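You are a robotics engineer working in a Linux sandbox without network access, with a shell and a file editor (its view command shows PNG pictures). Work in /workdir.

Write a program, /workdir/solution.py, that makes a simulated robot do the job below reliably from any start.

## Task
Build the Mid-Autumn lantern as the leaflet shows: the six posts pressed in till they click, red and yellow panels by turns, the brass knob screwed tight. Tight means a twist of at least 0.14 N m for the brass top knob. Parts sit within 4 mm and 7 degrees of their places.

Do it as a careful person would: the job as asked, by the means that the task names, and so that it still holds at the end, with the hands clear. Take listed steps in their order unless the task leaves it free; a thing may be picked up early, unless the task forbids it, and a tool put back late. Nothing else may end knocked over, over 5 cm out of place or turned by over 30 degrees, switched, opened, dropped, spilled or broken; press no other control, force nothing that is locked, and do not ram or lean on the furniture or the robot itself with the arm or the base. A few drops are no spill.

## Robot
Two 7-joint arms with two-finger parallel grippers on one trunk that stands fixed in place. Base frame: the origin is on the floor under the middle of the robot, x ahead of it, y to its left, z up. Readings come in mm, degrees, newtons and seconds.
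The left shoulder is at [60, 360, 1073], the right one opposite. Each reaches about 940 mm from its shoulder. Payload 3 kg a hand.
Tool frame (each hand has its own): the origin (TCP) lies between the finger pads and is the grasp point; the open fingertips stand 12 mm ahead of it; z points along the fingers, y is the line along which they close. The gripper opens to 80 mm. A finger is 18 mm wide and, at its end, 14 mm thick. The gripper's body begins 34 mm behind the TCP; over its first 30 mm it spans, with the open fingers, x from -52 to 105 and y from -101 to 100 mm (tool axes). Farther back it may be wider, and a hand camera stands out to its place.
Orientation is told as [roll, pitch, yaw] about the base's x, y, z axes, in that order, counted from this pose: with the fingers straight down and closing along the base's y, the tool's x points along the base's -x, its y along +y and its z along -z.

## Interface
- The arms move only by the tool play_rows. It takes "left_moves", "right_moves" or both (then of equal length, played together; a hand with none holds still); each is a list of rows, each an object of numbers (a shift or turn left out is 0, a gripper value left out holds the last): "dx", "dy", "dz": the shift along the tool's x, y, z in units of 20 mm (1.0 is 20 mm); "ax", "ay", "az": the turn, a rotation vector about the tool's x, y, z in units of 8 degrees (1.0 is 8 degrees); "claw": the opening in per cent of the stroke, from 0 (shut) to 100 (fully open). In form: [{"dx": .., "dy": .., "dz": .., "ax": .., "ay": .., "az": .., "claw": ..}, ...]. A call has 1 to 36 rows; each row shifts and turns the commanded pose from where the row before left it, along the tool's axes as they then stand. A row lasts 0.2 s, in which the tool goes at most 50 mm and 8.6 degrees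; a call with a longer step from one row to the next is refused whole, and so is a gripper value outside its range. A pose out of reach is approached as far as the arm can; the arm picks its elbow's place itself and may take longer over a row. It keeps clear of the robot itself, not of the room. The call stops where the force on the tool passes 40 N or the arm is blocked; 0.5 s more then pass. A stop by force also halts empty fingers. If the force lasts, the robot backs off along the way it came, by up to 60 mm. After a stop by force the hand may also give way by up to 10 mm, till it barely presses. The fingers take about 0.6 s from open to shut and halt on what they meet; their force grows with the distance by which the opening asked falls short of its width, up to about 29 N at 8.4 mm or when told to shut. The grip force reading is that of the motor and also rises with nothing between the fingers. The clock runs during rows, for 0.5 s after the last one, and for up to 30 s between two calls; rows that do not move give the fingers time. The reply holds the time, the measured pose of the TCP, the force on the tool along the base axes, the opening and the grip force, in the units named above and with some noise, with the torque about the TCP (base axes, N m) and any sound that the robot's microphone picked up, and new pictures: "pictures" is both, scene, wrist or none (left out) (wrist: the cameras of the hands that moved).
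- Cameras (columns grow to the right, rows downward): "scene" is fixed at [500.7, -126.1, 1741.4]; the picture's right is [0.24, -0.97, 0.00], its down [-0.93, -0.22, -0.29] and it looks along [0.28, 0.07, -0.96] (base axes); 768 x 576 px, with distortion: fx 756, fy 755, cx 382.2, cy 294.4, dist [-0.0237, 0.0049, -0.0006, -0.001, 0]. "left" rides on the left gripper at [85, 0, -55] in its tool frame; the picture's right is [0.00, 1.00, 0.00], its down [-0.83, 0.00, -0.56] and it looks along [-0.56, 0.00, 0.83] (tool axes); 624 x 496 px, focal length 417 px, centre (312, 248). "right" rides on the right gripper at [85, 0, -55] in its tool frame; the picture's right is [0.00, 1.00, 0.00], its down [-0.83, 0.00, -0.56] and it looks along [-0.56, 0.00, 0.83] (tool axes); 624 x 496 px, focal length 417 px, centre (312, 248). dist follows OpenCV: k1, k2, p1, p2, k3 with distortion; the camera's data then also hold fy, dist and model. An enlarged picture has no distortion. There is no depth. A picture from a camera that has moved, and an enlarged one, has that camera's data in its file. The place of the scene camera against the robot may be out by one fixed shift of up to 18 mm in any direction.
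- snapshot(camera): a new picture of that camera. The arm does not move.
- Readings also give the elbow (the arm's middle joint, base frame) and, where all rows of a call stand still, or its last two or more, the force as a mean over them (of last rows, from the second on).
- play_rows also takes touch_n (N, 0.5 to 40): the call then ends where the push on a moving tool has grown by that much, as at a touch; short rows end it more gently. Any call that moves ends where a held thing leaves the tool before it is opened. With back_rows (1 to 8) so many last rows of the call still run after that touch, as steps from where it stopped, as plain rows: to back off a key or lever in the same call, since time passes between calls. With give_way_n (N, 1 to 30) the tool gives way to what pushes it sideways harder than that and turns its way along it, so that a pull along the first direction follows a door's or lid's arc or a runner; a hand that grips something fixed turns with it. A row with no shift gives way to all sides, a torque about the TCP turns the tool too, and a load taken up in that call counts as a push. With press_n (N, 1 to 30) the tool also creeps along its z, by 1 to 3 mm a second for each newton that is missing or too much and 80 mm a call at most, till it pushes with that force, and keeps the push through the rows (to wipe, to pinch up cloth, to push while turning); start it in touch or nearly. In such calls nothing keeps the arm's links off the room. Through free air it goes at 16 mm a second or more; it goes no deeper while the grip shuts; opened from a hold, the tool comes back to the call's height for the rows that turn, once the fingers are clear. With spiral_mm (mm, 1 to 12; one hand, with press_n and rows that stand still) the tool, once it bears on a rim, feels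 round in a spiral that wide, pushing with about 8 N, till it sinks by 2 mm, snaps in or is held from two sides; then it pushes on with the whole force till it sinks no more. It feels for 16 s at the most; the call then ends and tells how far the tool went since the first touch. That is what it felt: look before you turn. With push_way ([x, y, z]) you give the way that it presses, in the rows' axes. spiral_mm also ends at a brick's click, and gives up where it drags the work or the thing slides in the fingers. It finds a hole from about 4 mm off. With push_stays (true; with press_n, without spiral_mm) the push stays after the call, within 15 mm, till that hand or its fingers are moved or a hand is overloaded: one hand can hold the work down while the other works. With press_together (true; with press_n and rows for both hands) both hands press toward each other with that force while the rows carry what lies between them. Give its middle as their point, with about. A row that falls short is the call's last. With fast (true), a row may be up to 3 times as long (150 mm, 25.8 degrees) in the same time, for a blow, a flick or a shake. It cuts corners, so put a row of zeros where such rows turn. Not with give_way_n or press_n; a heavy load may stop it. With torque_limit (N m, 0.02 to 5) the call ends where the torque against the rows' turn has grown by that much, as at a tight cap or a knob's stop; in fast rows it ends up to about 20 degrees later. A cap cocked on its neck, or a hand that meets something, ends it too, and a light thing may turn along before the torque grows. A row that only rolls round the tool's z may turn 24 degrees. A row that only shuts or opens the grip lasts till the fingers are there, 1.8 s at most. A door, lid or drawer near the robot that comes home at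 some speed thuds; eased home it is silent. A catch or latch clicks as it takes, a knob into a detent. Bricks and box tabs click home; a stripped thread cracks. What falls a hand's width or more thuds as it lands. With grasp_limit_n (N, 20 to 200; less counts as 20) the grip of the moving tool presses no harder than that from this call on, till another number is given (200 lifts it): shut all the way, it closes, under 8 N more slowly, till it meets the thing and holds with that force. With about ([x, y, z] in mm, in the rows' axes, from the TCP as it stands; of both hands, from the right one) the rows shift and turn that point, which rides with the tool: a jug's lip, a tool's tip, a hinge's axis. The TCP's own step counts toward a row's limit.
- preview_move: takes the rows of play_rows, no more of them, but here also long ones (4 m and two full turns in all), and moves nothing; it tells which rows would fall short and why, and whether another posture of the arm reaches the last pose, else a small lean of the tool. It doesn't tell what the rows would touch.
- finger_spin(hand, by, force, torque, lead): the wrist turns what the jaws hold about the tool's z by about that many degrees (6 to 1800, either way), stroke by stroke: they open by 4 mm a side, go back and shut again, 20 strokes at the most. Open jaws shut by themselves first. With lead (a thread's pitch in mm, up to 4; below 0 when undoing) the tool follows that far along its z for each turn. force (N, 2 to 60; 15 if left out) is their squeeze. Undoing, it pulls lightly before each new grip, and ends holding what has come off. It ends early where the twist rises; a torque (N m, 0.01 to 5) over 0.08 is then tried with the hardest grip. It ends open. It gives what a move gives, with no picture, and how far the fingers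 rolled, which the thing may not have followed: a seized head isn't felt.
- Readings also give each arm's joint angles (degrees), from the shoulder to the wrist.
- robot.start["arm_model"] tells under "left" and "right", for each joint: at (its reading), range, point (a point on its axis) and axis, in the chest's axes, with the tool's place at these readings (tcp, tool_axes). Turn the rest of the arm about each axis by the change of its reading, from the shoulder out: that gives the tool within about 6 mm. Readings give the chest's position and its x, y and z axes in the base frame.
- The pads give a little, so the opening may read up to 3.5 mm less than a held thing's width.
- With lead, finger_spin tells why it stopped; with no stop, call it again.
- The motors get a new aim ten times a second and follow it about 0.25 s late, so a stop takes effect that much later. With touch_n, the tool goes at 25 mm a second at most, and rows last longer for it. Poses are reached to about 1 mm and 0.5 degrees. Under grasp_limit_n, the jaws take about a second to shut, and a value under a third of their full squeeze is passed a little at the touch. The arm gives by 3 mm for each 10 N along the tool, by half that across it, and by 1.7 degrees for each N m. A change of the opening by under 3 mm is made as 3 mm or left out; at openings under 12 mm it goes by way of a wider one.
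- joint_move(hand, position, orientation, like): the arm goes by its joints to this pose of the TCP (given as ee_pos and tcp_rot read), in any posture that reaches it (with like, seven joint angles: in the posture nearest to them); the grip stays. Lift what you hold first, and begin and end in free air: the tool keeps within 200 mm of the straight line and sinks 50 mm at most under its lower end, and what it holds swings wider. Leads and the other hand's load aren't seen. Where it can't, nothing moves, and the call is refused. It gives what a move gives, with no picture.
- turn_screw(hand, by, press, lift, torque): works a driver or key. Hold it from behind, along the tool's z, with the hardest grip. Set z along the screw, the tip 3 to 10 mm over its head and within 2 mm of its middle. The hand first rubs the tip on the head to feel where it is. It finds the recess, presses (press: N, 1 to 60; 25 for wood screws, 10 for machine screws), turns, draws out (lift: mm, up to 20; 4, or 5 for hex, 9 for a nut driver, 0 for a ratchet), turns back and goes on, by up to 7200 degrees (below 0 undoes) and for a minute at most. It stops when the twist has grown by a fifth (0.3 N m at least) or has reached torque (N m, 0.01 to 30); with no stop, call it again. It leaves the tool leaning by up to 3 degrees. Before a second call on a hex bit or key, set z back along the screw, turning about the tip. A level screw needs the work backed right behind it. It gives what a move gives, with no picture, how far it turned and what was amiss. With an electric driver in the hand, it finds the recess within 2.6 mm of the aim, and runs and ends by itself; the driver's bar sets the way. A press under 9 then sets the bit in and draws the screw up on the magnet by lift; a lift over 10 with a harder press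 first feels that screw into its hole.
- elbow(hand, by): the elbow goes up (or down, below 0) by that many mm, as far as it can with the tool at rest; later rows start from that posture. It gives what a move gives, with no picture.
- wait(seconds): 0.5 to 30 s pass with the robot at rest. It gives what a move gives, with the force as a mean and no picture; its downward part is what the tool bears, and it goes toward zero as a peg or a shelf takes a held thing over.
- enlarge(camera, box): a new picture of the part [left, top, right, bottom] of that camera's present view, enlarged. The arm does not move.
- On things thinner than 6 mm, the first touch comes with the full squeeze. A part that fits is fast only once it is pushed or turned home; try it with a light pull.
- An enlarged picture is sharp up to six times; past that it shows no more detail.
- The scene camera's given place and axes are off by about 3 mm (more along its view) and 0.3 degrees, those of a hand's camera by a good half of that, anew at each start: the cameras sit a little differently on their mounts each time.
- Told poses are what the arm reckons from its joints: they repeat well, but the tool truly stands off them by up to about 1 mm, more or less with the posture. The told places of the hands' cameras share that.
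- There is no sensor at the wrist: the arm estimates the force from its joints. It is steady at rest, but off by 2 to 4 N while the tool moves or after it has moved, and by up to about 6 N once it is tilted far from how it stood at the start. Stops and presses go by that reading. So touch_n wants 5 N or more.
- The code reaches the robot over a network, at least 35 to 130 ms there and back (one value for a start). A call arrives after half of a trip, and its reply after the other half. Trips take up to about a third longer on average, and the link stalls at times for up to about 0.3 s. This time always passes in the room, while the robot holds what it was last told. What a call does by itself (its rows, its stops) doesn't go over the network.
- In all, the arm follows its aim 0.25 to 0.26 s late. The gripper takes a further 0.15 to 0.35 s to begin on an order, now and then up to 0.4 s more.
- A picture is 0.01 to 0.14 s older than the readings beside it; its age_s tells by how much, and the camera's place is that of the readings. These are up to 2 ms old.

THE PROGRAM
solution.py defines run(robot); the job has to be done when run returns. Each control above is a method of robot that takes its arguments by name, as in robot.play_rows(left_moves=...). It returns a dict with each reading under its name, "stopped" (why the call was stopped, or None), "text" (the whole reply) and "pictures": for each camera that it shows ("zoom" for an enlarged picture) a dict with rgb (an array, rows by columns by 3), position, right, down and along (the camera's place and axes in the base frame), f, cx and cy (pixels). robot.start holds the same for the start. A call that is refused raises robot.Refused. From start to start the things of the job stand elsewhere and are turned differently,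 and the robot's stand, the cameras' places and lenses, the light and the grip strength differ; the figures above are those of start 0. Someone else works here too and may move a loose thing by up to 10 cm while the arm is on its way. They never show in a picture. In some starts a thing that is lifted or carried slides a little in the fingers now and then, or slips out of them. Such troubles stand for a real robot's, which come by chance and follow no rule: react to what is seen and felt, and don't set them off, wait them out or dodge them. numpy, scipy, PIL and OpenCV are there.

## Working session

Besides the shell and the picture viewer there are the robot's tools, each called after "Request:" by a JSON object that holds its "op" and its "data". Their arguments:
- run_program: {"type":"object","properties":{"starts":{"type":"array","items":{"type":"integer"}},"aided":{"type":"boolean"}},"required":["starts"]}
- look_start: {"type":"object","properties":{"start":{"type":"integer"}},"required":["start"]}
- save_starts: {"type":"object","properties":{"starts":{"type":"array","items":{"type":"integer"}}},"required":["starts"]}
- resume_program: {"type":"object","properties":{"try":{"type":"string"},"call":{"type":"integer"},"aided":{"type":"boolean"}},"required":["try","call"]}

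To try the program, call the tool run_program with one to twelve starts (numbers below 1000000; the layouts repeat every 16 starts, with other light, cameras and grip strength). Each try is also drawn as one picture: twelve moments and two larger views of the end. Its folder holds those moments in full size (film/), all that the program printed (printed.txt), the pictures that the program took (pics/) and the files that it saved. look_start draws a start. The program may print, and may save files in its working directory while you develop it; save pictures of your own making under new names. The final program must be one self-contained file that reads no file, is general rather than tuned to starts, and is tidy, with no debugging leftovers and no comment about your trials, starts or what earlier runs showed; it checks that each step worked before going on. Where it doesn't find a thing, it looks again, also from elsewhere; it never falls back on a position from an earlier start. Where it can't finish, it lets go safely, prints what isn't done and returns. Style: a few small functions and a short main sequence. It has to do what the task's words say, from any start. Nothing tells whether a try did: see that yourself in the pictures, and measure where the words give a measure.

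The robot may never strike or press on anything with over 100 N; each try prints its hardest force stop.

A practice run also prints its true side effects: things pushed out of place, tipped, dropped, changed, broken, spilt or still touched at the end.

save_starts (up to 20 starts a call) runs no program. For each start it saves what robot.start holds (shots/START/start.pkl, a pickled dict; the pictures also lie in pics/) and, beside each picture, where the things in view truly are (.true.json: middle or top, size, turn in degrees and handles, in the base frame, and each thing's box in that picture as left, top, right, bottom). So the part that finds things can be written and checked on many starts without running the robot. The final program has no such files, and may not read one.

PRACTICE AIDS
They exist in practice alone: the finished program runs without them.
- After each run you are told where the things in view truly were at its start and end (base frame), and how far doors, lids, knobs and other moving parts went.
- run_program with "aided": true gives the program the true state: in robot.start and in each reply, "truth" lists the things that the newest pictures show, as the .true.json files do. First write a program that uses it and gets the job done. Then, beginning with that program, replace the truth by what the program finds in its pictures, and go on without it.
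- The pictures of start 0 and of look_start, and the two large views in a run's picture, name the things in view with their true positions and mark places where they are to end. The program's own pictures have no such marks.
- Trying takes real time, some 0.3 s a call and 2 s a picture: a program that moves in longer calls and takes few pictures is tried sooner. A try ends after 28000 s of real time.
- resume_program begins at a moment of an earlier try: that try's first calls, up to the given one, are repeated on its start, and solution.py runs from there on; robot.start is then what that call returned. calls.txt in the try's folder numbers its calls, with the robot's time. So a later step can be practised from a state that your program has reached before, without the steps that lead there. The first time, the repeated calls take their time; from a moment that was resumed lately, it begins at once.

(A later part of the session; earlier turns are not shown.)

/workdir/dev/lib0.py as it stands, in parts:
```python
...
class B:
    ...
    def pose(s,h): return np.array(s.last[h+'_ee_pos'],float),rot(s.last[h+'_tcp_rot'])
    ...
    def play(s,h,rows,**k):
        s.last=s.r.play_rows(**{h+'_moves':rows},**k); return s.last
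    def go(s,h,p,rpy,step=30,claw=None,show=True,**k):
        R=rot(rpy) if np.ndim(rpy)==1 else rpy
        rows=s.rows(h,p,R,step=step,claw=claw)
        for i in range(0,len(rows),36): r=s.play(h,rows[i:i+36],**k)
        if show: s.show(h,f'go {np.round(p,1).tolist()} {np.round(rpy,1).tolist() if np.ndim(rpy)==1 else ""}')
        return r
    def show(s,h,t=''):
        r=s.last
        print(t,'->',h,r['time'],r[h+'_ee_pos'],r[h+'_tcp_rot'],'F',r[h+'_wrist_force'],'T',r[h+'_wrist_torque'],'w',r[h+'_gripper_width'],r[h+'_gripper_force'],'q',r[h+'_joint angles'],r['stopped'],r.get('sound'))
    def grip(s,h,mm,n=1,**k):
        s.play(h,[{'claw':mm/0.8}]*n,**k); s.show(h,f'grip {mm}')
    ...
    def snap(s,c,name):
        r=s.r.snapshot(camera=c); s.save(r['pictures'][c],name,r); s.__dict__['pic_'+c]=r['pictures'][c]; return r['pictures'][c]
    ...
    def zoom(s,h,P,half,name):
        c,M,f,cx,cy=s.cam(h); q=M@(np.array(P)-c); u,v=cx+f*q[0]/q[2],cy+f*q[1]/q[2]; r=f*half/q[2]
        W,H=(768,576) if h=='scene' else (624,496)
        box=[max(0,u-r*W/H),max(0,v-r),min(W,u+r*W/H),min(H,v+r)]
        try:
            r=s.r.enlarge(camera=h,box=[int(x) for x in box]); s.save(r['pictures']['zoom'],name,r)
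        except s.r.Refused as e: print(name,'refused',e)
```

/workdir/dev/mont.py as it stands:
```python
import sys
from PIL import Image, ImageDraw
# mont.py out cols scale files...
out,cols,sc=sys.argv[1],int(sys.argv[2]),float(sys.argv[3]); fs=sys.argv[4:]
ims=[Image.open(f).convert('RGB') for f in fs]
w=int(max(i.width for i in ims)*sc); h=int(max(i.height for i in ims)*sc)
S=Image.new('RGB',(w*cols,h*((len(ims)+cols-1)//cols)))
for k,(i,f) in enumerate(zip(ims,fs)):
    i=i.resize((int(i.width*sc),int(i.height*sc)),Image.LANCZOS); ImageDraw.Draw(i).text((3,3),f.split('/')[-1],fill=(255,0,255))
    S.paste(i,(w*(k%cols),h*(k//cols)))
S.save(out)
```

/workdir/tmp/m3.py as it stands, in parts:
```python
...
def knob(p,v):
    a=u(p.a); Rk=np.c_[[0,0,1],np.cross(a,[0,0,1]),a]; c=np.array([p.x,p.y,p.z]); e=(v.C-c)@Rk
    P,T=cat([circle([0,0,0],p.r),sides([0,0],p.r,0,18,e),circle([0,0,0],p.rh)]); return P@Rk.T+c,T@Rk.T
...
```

View /workdir/tmp/m1.png

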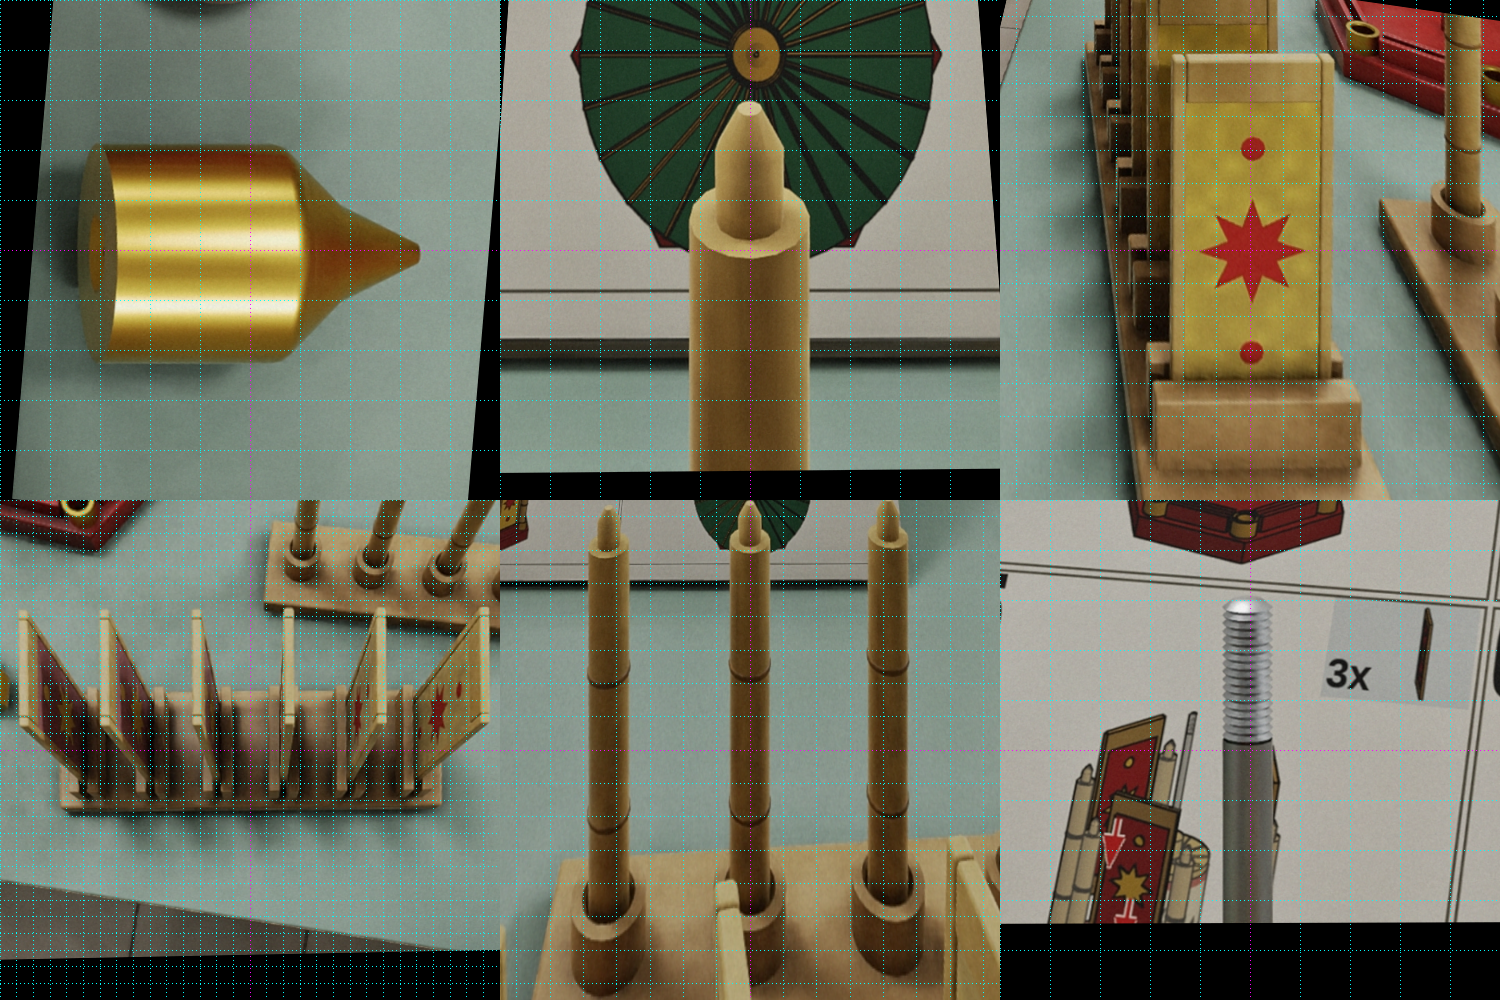

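```bash
cd /workdir; cat > dev/e4.py <<'EOF'
def run(robot):
    b=B(robot)
    b.go('left',[560,330,1050],[0,0,0])
    b.go('right',[680,-20,950],[0,0,0])
    cum=np.array([680.,-20,950])
    def mv(ds,**k):
        nonlocal cum
        rows=[dict(dx=-d[0]/20,dy=d[1]/20,dz=-d[2]/20) for d in ds]; cum=cum+np.sum(ds,0)
        b.play('right',rows,**k); p,R=b.pose('right'); tip=p+R@[0,0,110]+[0,0,110]
        print(np.round(np.sum(ds,0),1),len(ds),'err',np.round(p-cum,1),b.last['right_tcp_rot'],'tip',np.round(tip-cum,1)[:2],'F',b.last['right_wrist_force'])
    Z=[0,0,0]
    mv([Z])
    print('updown')
    for d in ([0,0],[0,0],[.3,0],[0,.3],[-.3,-.3],[.5,.5],[0,0],[-1,0],[0,-1]): mv([[d[0],d[1],4],[0,0,-2],[0,0,-2]])
    print('small')
    for d in [[.3,0,0]]*4+[[0,.3,0]]*4+[[-.3,0,0]]*4+[[0,-.3,0]]*4: mv([d])
    print('descent')
    for i in range(8): mv([[0,0,-1]]*2)
    print('descent touch')
    for i in range(3): mv([[0,0,-1]]*5,touch_n=8)
    print('spiral in')
    for i in range(4):
        pts=np.array([[r*np.cos(a),r*np.sin(a),0] for r,a in zip(np.linspace(2.5,0,10),np.arange(10)*1.57+i)])
        mv(np.diff(np.vstack([Z,pts]),axis=0).tolist())
    print('big')
    for i in range(2):
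        mv([[0,20,0]]*2); mv([[0,-20,0]]*2); mv([[0,0,20]]*2); mv([[0,0,-5]]*8)
    b.go('right',[600,-150,1000],[0,0,0])
    b.go('right',[620,-110,960],[0,-70,90])
    def show_under(p,name,w,half,dz,yaw=0):
        b.go('left',[p[0],p[1],900],[0,0,yaw],claw=w); b.go('left',[p[0],p[1],p[2]+15],[0,0,yaw]); b.go('left',p,[0,0,yaw],step=4)
        b.grip('left',0); b.last=robot.wait(seconds=.5); b.show('left')
        b.go('left',[p[0],p[1],900],[0,0,yaw],step=15)
        b.snap('left',name+'_own')
        b.go('left',[620,200,1050],[0,0,0]); b.last=robot.wait(seconds=.5); b.show('left')
        b.go('left',[620,200,1050],[-45,0,0])
        pp,R=b.pose('left')
        b.zoom('right',pp+R@[0,0,dz],half,name+'_under')
        b.go('left',[620,200,1050],[-90,0,0])
        pp,R=b.pose('left')
        b.zoom('right',pp+R@[0,0,dz],half,name+'_under2')
        b.go('left',[620,200,1050],[0,0,0])
        b.go('left',[p[0],p[1],900],[0,0,yaw]); b.go('left',[p[0],p[1],p[2]+15],[0,0,yaw]); b.go('left',p,[0,0,yaw],step=4)
        b.grip('left',w); b.go('left',[p[0],p[1],900],[0,0,yaw])
    show_under([674.3,192.7,798],'candle',40,25,78)
    show_under([664.2,267.6,800],'drum',40,35,60)
    show_under([805,195.7,763],'roof',45,70,30)
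    show_under([655.5,75.4,740.5],'frame',40,70,20)
    b.go('left',[560,330,1050],[0,0,0])
    b.go('left',[620,130,900],[0,-70,-90])
    b.go('right',[620,-200,1000],[0,0,0])
    b.go('right',[757,-244,900],[0,0,0],claw=30)
    b.go('right',[757,-244,843],[0,0,0],step=6); b.grip('right',0)
    b.go('right',[757,-244,900],[0,0,0],step=6); b.snap('right','post_own')
    b.go('right',[700,-200,1030],[0,0,0]); b.go('right',[620,-100,1030],[0,0,0])
    b.zoom('left',[620,-100,925],20,'post_under')
    b.go('right',[700,-200,1030],[0,0,0]);b.go('right',[757,-244,900],[0,0,0]);b.go('right',[757,-244,844],[0,0,0],step=3,touch_n=8); b.grip('right',30);b.go('right',[757,-244,920],[0,0,0])
    b.go('right',[638,-169,920],[0,0,9],claw=20); b.go('right',[638,-169,846],[0,0,9],step=6); b.grip('right',0)
    b.go('right',[638,-169,1030],[0,0,9],step=10); b.go('right',[620,-100,1030],[0,0,0]); b.snap('right','panel_own')
    b.zoom('left',[620,-100,935],35,'panel_under')
    b.go('right',[620,-100,1030],[0,0,85]);b.zoom('left',[620,-100,920],20,'panel_under2')
EOF
cat dev/lib0.py dev/e4.py > solution.py
```

```text
(no output)
```

Request:
{"op": "run_program", "data": {"starts": [0]}}

```text
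start 0: the program ran to its end; ended at 232 s after 154 calls; force stops 0; side effects: lan panel5 is still touched; picture: runs/006_start0/film.png
truly, at the start (base frame, mm): lantern base middle [824.0, -41.0, 822.0], turned -94.0 degrees; red silk panel middle [626.0, -97.0, 790.0], turned 9.0 degrees; yellow silk panel middle [644.0, -207.0, 790.0], turned 9.0 degrees; red silk panel middle [632.0, -132.0, 790.0], turned 9.0 degrees; shadow drum middle [664.0, 267.0, 759.0], turned 13.0 degrees; yellow silk panel middle [650.0, -244.0, 790.0], turned 9.0 degrees; red silk panel middle [638.0, -169.0, 790.0], turned 9.0 degrees; yellow silk panel middle [657.0, -284.0, 790.0], turned 9.0 degrees; green lantern roof middle [805.0, 195.0, 741.0], turned -90.0 degrees; electric candle middle [674.0, 192.0, 762.0], turned 8.0 degrees; six-sided top frame middle [655.0, 75.0, 727.0], turned -90.0 degrees; bamboo post middle [755.0, -202.0, 797.0], turned 3.0 degrees; bamboo post middle [757.0, -244.0, 797.0], turned 3.0 degrees; bamboo post middle [759.0, -286.0, 797.0], turned 3.0 degrees; bamboo post middle [761.0, -328.0, 797.0], turned 3.0 degrees; bamboo post middle [763.0, -370.0, 797.0], turned 3.0 degrees
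truly, at the end (base frame, mm): lantern base middle [824.0, -41.0, 822.0], turned -94.0 degrees; red silk panel middle [626.0, -96.0, 790.0], turned 9.0 degrees; red silk panel middle [632.0, -131.0, 790.0], turned 9.0 degrees; shadow drum middle [664.0, 267.0, 759.0], turned 12.0 degrees; yellow silk panel middle [650.0, -244.0, 790.0], turned 9.0 degrees; red silk panel middle [620.0, -101.0, 974.0], turned 85.0 degrees; yellow silk panel middle [656.0, -284.0, 790.0], turned 9.0 degrees; green lantern roof middle [804.0, 196.0, 741.0], turned -90.0 degrees; electric candle middle [673.0, 192.0, 762.0], turned 0.0 degrees; six-sided top frame middle [654.0, 76.0, 727.0], turned -90.0 degrees; bamboo post middle [754.0, -202.0, 797.0], turned 3.0 degrees; bamboo post middle [757.0, -245.0, 798.0], turned 3.0 degrees; bamboo post middle [759.0, -286.0, 797.0], turned 3.0 degrees; bamboo post middle [761.0, -328.0, 797.0], turned 3.0 degrees; bamboo post middle [763.0, -370.0, 797.0], turned 3.0 degrees; bamboo post middle [765.0, -412.0, 797.0], turned 3.0 degrees
-5.7, 53.5, 12.6] None None
go [700, -200, 1030] [0, 0, 0] -> right 204.4 [698.9, -201.0, 1029.7] [0.4, -0.2, 0.0] F [-0.2, 0.1, -0.5] T [0.0, -0.02, -0.06] w 11.9 29.2 q [5.6, 21.2, 9.5, 96.3, -3.5, 62.6, 16.0] None None
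go [620, -100, 1030] [0, 0, 0] -> right 206.0 [619.8, -100.5, 1030.3] [-0.3, 0.0, 0.5] F [0.3, -1.5, 0.1] T [-0.01, -0.09, -0.09] w 11.9 29.2 q [12.7, 14.3, 13.3, 106.2, -4.0, 60.0, 27.1] None None
go [700, -200, 1030] [0, 0, 0] -> right 208.0 [699.8, -200.3, 1029.7] [0.1, -0.2, -0.5] F [-0.5, -0.3, 0.9] T [-0.03, -0.11, -0.08] w 11.9 28.8 q [6.1, 21.4, 9.1, 95.9, -3.7, 62.7, 16.7] None None
go [757, -244, 900] [0, 0, 0] -> right 209.8 [756.3, -243.0, 899.4] [0.0, 0.1, 0.1] F [0.0, -1.4, 0.4] T [0.19, 0.07, -0.1] w 11.9 29.0 q [4.1, 38.6, 6.7, 88.2, -5.2, 53.6, 12.3] None None
go [757, -244, 844] [0, 0, 0] -> right 214.2 [756.1, -244.7, 845.0] [0.1, 0.1, 0.1] F [0.1, -0.5, 3.5] T [-0.08, -0.05, -0.01] w 11.9 29.2 q [4.3, 43.5, 6.2, 88.5, -5.6, 48.5, 12.4] None None
grip 30 -> right 215.2 [756.2, -244.7, 844.8] [0.1, 0.1, 0.1] F [0.1, -0.5, 3.5] T [-0.07, -0.06, -0.02] w 29.9 0.0 q [4.3, 43.5, 6.2, 88.4, -5.6, 48.5, 12.4] None None
go [757, -244, 920] [0, 0, 0] -> right 216.4 [756.3, -244.1, 919.9] [0.1, 0.1, 0.1] F [0.7, -0.5, 0.2] T [0.05, -0.08, -0.12] w 29.9 0.0 q [4.1, 37.0, 6.7, 87.7, -4.7, 55.7, 12.0] None None
go [638, -169, 920] [0, 0, 9] -> right 218.0 [638.4, -169.1, 919.7] [-0.2, -0.4, 8.8] F [-0.6, 0.1, 0.4] T [-0.12, -0.11, -0.1] w 20.2 0.0 q [6.4, 21.3, 12.5, 114.0, -6.7, 45.0, 14.0] None None
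go [638, -169, 846] [0, 0, 9] -> right 221.2 [638.7, -169.1, 845.8] [0.3, 0.4, 8.8] F [-1.0, -1.2, 2.8] T [0.07, -0.04, -0.09] w 20.2 0.0 q [7.2, 29.5, 11.2, 113.8, -8.4, 37.8, 14.9] None None
grip 0 -> right 222.5 [638.8, -169.2, 845.8] [0.2, 0.4, 8.8] F [-0.8, -1.8, 2.9] T [0.0, -0.06, -0.04] w 3.2 29.0 q [7.3, 29.5, 11.1, 113.8, -8.5, 37.8, 15.0] None None
go [638, -169, 1030] [0, 0, 9] -> right 226.9 [635.9, -169.3, 1029.9] [0.1, -0.3, 9.1] F [0.2, -0.9, -0.8] T [0.0, 0.03, -0.12] w 3.2 29.6 q [5.7, 12.4, 13.4, 109.1, -3.3, 58.6, 11.4] None None
go [620, -100, 1030] [0, 0, 0] -> right 228.1 [620.1, -100.0, 1029.7] [-0.2, 0.1, 0.3] F [0.5, -0.8, 0.6] T [0.13, 0.04, -0.03] w 3.2 29.1 q [11.2, 14.6, 14.8, 106.1, -4.5, 60.1, 27.5] None None
go [620, -100, 1030] [0, 0, 85] -> right 232.1 [620.2, -99.9, 1029.9] [0.1, 0.0, 84.7] F [-0.9, -1.0, -0.8] T [0.24, -0.07, -0.04] w 3.2 29.1 q [3.5, 15.2, 23.2, 106.1, -6.8, 60.1, -55.3] None None
```

```bash
cd /workdir/runs/006_start0; sed -n 3,58p printed.txt; grep -E "^grip 0|^ ->" printed.txt | cut -c1-130;  python3 ../../dev/mont.py ../../tmp/m1.png 4 0.62 candle_under.png drum_under.png drum_under2.png roof_under.png frame_under.png post_under.png panel_under.png panel_under2.png candle_own.png roof_own.png frame_own.png panel_own.png
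```

```text
[0 0 0] 1 err [-0.4  0.3 -0.3] [0.0, 0.0, 0.0] tip [-0.4  0.3] F [-0.5, -1.4, -0.4]
updown
[0 0 0] 3 err [-0.4  0.4 -0.7] [0.0, 0.0, 0.0] tip [-0.4  0.4] F [-0.5, -0.6, 1.2]
[0 0 0] 3 err [-0.3  0.4 -0.6] [0.0, 0.0, 0.0] tip [-0.3  0.4] F [-0.7, -0.5, 1.4]
[0.3 0.  0. ] 3 err [-0.7  0.5 -0.5] [0.0, 0.0, 0.0] tip [-0.7  0.5] F [-0.1, -0.7, 1.1]
[0.  0.3 0. ] 3 err [-0.6  0.3 -0.2] [0.0, 0.0, 0.0] tip [-0.6  0.3] F [0.4, -0.1, 1.0]
[-0.3 -0.3  0. ] 3 err [-0.4  0.7 -0.2] [0.0, 0.0, 0.0] tip [-0.4  0.7] F [0.4, 0.5, 1.2]
[0.5 0.5 0. ] 3 err [-0.4  0.4 -0.2] [0.0, 0.0, 0.0] tip [-0.4  0.4] F [0.9, -0.4, 1.9]
[0 0 0] 3 err [-0.4  0.4 -0.3] [0.0, 0.0, 0.0] tip [-0.4  0.4] F [0.8, 0.3, 1.6]
[-1  0  0] 3 err [-0.2  0.4  0. ] [0.0, 0.0, 0.0] tip [-0.2  0.4] F [0.9, 0.5, 2.6]
[ 0 -1  0] 3 err [-0.6  0.  -0.1] [0.0, 0.0, 0.0] tip [-0.6  0. ] F [1.0, -0.5, 2.4]
small
[0.3 0.  0. ] 1 err [-0.5  0.  -0.2] [0.0, 0.0, 0.0] tip [-0.5  0. ] F [0.8, -0.7, 2.1]
[0.3 0.  0. ] 1 err [ 0.   0.4 -0.4] [0.0, 0.0, 0.0] tip [0.  0.4] F [-0.1, -0.7, 2.2]
[0.3 0.  0. ] 1 err [-0.2  0.4 -0.2] [0.0, 0.0, 0.0] tip [-0.2  0.4] F [-0.1, -0.8, 2.2]
[0.3 0.  0. ] 1 err [-0.6  0.5 -0.2] [0.0, 0.0, 0.0] tip [-0.6  0.5] F [0.0, -0.7, 2.1]
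[0.  0.3 0. ] 1 err [-0.5  0.1 -0.2] [0.0, 0.0, 0.0] tip [-0.5  0.1] F [0.0, -0.7, 2.1]
[0.  0.3 0. ] 1 err [-0.6 -0.1 -0.2] [0.0, 0.0, 0.0] tip [-0.6 -0.1] F [0.0, -0.7, 2.2]
[0.  0.3 0. ] 1 err [-1.   0.4 -0.2] [0.0, 0.0, 0.0] tip [-1.   0.4] F [0.1, -1.0, 2.3]
[0.  0.3 0. ] 1 err [-1.   0.1 -0.2] [0.0, 0.0, 0.0] tip [-1.   0.1] F [0.1, -0.9, 2.3]
[-0.3  0.   0. ] 1 err [-0.7  0.1 -0.1] [0.0, 0.0, 0.0] tip [-0.7  0.1] F [0.1, -1.0, 2.3]
[-0.3  0.   0. ] 1 err [-0.4  0.1 -0.1] [0.0, 0.0, 0.0] tip [-0.4  0.1] F [0.1, -1.0, 2.3]
[-0.3  0.   0. ] 1 err [-0.1  0.1 -0.1] [0.0, 0.0, 0.0] tip [-0.1  0.1] F [0.1, -1.0, 2.3]
[-0.3  0.   0. ] 1 err [-0.7  0.1 -0.1] [0.0, 0.0, 0.0] tip [-0.7  0.1] F [0.6, -0.7, 2.2]
[ 0.  -0.3  0. ] 1 err [-0.6  0.4 -0.2] [0.0, 0.0, 0.0] tip [-0.6  0.4] F [0.6, -0.6, 2.0]
[ 0.  -0.3  0. ] 1 err [-0.6  0.7 -0.2] [0.0, 0.0, 0.0] tip [-0.6  0.7] F [0.6, -0.7, 2.0]
[ 0.  -0.3  0. ] 1 err [-0.6  1.  -0.2] [0.0, 0.0, 0.0] tip [-0.6  1. ] F [0.6, -0.7, 2.0]
[ 0.  -0.3  0. ] 1 err [-0.1  0.1 -0.2] [0.0, 0.0, 0.0] tip [-0.1  0.1] F [0.6, 0.0, 1.9]
descent
[ 0  0 -2] 2 err [-0.3  0.2 -0.5] [0.0, 0.0, 0.0] tip [-0.3  0.2] F [1.0, -0.3, 2.8]
[ 0  0 -2] 2 err [ 0.   0.1 -0.7] [0.0, 0.0, 0.0] tip [0.  0.1] F [1.5, 0.0, 2.8]
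[ 0  0 -2] 2 err [-0.3  0.  -0.8] [0.0, 0.0, 0.0] tip [-0.3  0. ] F [1.6, -0.3, 2.8]
[ 0  0 -2] 2 err [-0.2  0.2  0.4] [0.0, 0.0, 0.0] tip [-0.2  0.2] F [1.5, -0.4, 2.8]
[ 0  0 -2] 2 err [-0.1  0.3 -0.1] [0.0, 0.0, 0.0] tip [-0.1  0.3] F [1.1, -0.4, 2.6]
[ 0  0 -2] 2 err [-0.2  0.3 -0.2] [0.0, 0.0, 0.0] tip [-0.2  0.3] F [0.8, -0.3, 2.4]
[ 0  0 -2] 2 err [-0.2  0.3 -0.4] [0.0, 0.0, 0.0] tip [-0.2  0.3] F [0.4, -0.1, 2.6]
[ 0  0 -2] 2 err [-0.3  0.5 -0.6] [0.0, 0.0, 0.0] tip [-0.3  0.5] F [0.3, -0.2, 2.9]
descent touch
[ 0  0 -5] 5 err [-0.3  0.6 -0.1] [0.0, 0.0, 0.0] tip [-0.3  0.6] F [-0.3, -0.2, 3.0]
[ 0  0 -5] 5 err [-0.5  0.4  0.1] [0.0, 0.0, 0.0] tip [-0.5  0.4] F [-0.6, 0.3, 2.6]
[ 0  0 -5] 5 err [-0.2  0.8 -0.1] [0.0, 0.0, 0.0] tip [-0.2  0.8] F [-0.3, -0.4, 2.7]
spiral in
[ 0. -0.  0.] 10 err [-0.5  0.5 -0.1] [0.0, 0.0, 0.0] tip [-0.5  0.5] F [0.0, -0.2, 1.1]
[ 0. -0.  0.] 10 err [0.1 0.8 0.2] [0.0, 0.0, 0.0] tip [0.1 0.8] F [-0.1, -0.9, 1.1]
[ 0. -0.  0.] 10 err [ 0.1  1.1 -0.6] [0.0, 0.0, 0.0] tip [0.1 1.1] F [0.2, 0.1, 2.6]
[-0. -0.  0.] 10 err [-0.1  0.9 -0.2] [0.0, 0.0, 0.0] tip [-0.1  0.9] F [0.4, 0.3, 1.5]
big
[ 0 40  0] 2 err [-0.2  0.4 -0.1] [-0.1, 0.0, 0.0] tip [-0.2  0.2] F [0.2, -2.0, 0.1]
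[  0 -40   0] 2 err [ 0.   0.  -0.2] [0.1, -0.1, 0.1] tip [0.2 0.2] F [-0.1, 2.2, 0.1]
[ 0  0 40] 2 err [-0.4  0.3 -0.5] [0.0, 0.0, 0.0] tip [-0.4  0.3] F [0.8, 0.1, 0.8]
[  0   0 -40] 8 err [-0.4  0.4 -0.2] [0.0, 0.0, 0.0] tip [-0.4  0.4] F [0.2, 0.0, 3.0]
[ 0 40  0] 2 err [-0.3 -0.2 -0.7] [-0.1, 0.0, 0.0] tip [-0.3 -0.4] F [-0.7, -1.1, 0.5]
[  0 -40   0] 2 err [-0.5  0.2  0.1] [0.1, -0.1, 0.0] tip [-0.3  0.4] F [-0.5, 0.7, -0.2]
[ 0  0 40] 2 err [-0.4  0.5 -0.8] [0.0, 0.0, 0.0] tip [-0.4  0.5] F [0.8, 0.8, -0.4]
[  0   0 -40] 8 err [ 0.1 -0.1 -0.9] [0.0, 0.0, 0.0] tip [ 0.1 -0.1] F [1.2, 0.8, 0.8]
go [600, -150, 1000] [0, 0, 0] -> right 65.3 [599.6, -149.9, 1000.0] [0.1, -0.1, 0.0] F [0.3, 1.1, -0.5] T [-0.18, 0.03, -0.03] w 79.9 0.0 q [9.8, 9.7, 11.9, 117.3, -2.4, 53.1, 22.9] None None
grip 0 -> left 75.2 [674.7, 192.5, 797.7] [0.0, 0.0, 0.0] F [-0.4, -0.3, 0.0] T [0.14, 0.01, 0.04] w 15.5 28.7 q [12.1, 38.2, 3.2,
 -> left 76.3 [674.7, 192.5, 797.7] [0.0, 0.0, 0.0] F [-0.4, -0.2, 0.1] T [0.13, 0.01, 0.05] w 15.5 29.4 q [12.1, 38.2, 3.2, 106.6
 -> left 81.5 [619.6, 200.0, 1050.9] [0.0, 0.0, 0.0] F [0.7, 1.3, -1.5] T [-0.1, 0.15, 0.15] w 15.5 28.8 q [11.4, 6.9, 4.8, 112.9,
grip 0 -> left 102.0 [663.8, 268.4, 800.2] [-0.1, 0.1, 0.2] F [-0.4, 0.3, -0.7] T [0.19, -0.03, 0.23] w 14.4 29.1 q [6.5, 34.5, 2.
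 -> left 103.2 [663.8, 268.4, 800.2] [-0.1, 0.1, 0.2] F [-0.2, 0.4, -0.6] T [0.17, -0.02, 0.23] w 14.4 29.2 q [6.5, 34.5, 2.1, 112
 -> left 108.4 [620.0, 199.8, 1050.1] [-0.1, -0.1, -0.2] F [1.1, 0.8, -0.3] T [-0.11, 0.14, 0.12] w 14.4 29.0 q [10.5, 7.0, 5.6, 1
grip 0 -> left 130.2 [804.7, 195.9, 763.6] [0.2, 0.2, 0.1] F [-0.2, 0.2, -0.2] T [0.13, 0.16, 0.16] w 25.2 29.1 q [11.1, 63.9, 2.2
 -> left 131.3 [804.7, 195.9, 763.6] [0.2, 0.2, 0.1] F [-0.1, 0.1, -0.1] T [0.15, 0.17, 0.16] w 25.2 29.4 q [11.1, 63.9, 2.2, 63.4
 -> left 137.6 [618.9, 200.2, 1049.0] [-0.1, -0.3, 0.2] F [0.1, 0.5, -2.6] T [-0.01, 0.0, 0.17] w 25.2 28.8 q [11.7, 6.7, 4.4, 113
grip 0 -> left 160.3 [655.6, 75.1, 740.4] [0.1, -0.3, 0.0] F [2.1, 0.5, 2.0] T [-0.01, 0.21, 0.25] w 20.9 28.7 q [22.2, 48.4, 3.4,
 -> left 161.4 [655.6, 75.1, 740.4] [0.1, -0.3, 0.0] F [2.1, 0.5, 1.9] T [0.01, 0.2, 0.27] w 20.9 28.8 q [22.2, 48.4, 3.4, 98.2, -
 -> left 167.6 [620.6, 200.0, 1049.9] [0.0, 0.1, 0.0] F [0.1, 0.1, -1.8] T [0.1, 0.07, 0.19] w 20.9 28.7 q [13.3, 7.1, 2.7, 112.7,
grip 0 -> right 199.8 [757.0, -243.3, 842.9] [-0.1, 0.0, 0.0] F [-0.2, 0.2, 0.9] T [0.01, -0.08, -0.06] w 11.9 29.3 q [3.9, 43.9, 
grip 0 -> right 222.5 [638.8, -169.2, 845.8] [0.2, 0.4, 8.8] F [-0.8, -1.8, 2.9] T [0.0, -0.06, -0.04] w 3.2 29.0 q [7.3, 29.5, 11
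```

View /workdir/tmp/m1.png

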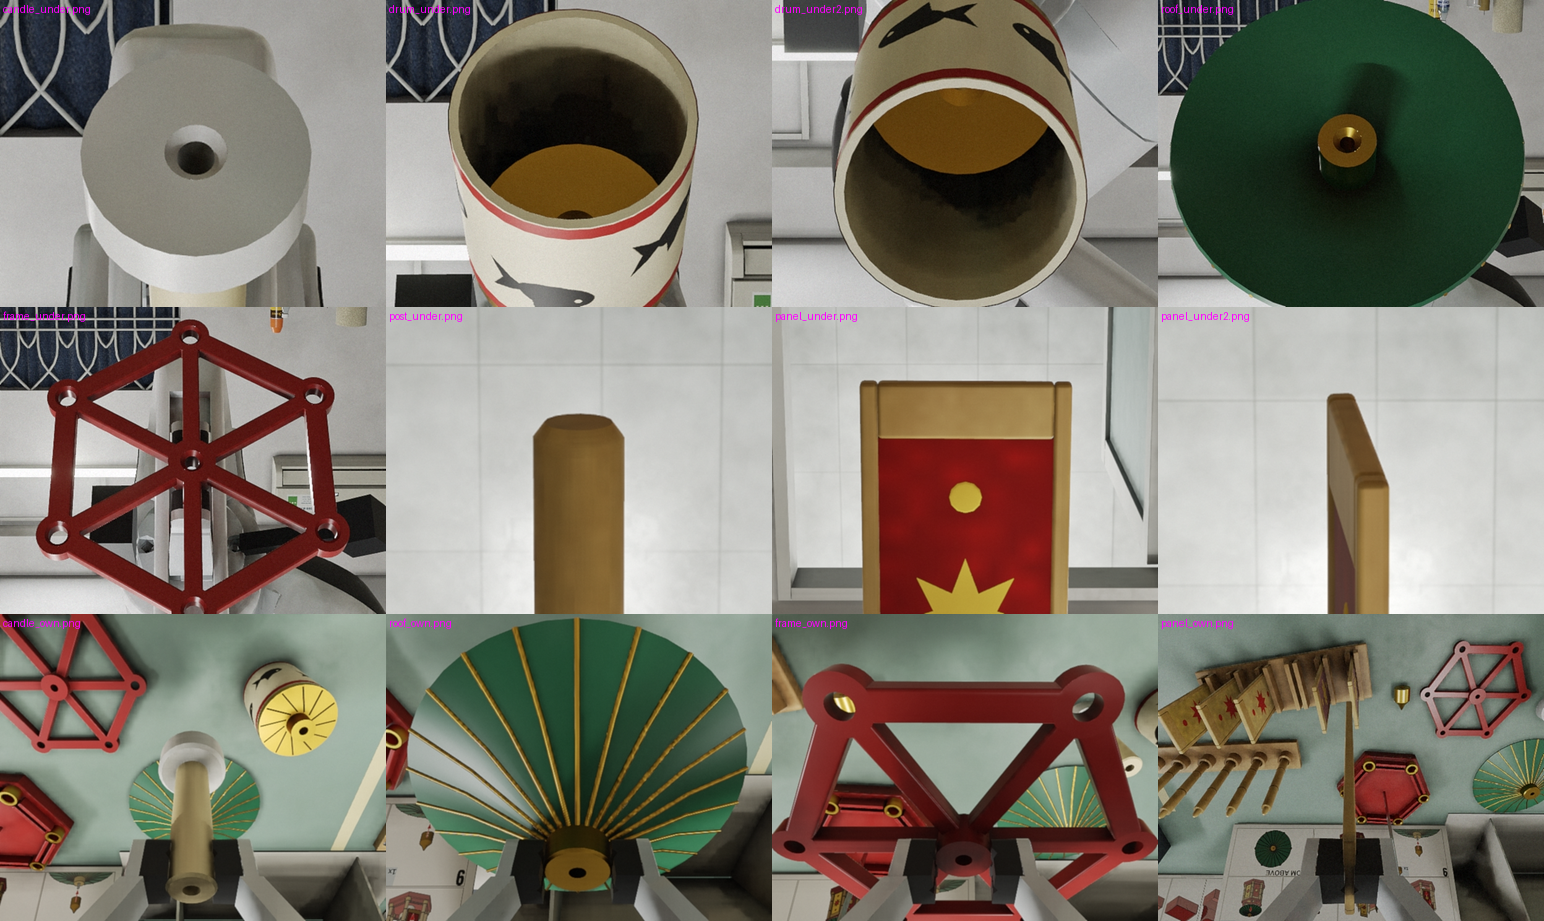

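```bash
cd /workdir
cat > dev/e5.py <<'EOF'
def run(robot):
    b=B(robot); out=[]
    b.go('right',[480,-450,1080],[0,0,0],show=False)
    for h,y in [('left',50),('left',290),('left',None),('right',-90),('right',-330)]:
        if y is None: b.go('left',[480,450,1080],[0,0,0],show=False); continue
        b.go(h,[600,y,1085],[0,10,0],show=False); b.play(h,[{}]*2)
        out.append((h,robot.snapshot(camera=h)['pictures'][h]))
    pickle.dump(out,open('survey.pkl','wb'))
EOF
cat dev/lib0.py dev/e5.py > solution.py
```

```text
(no output)
```

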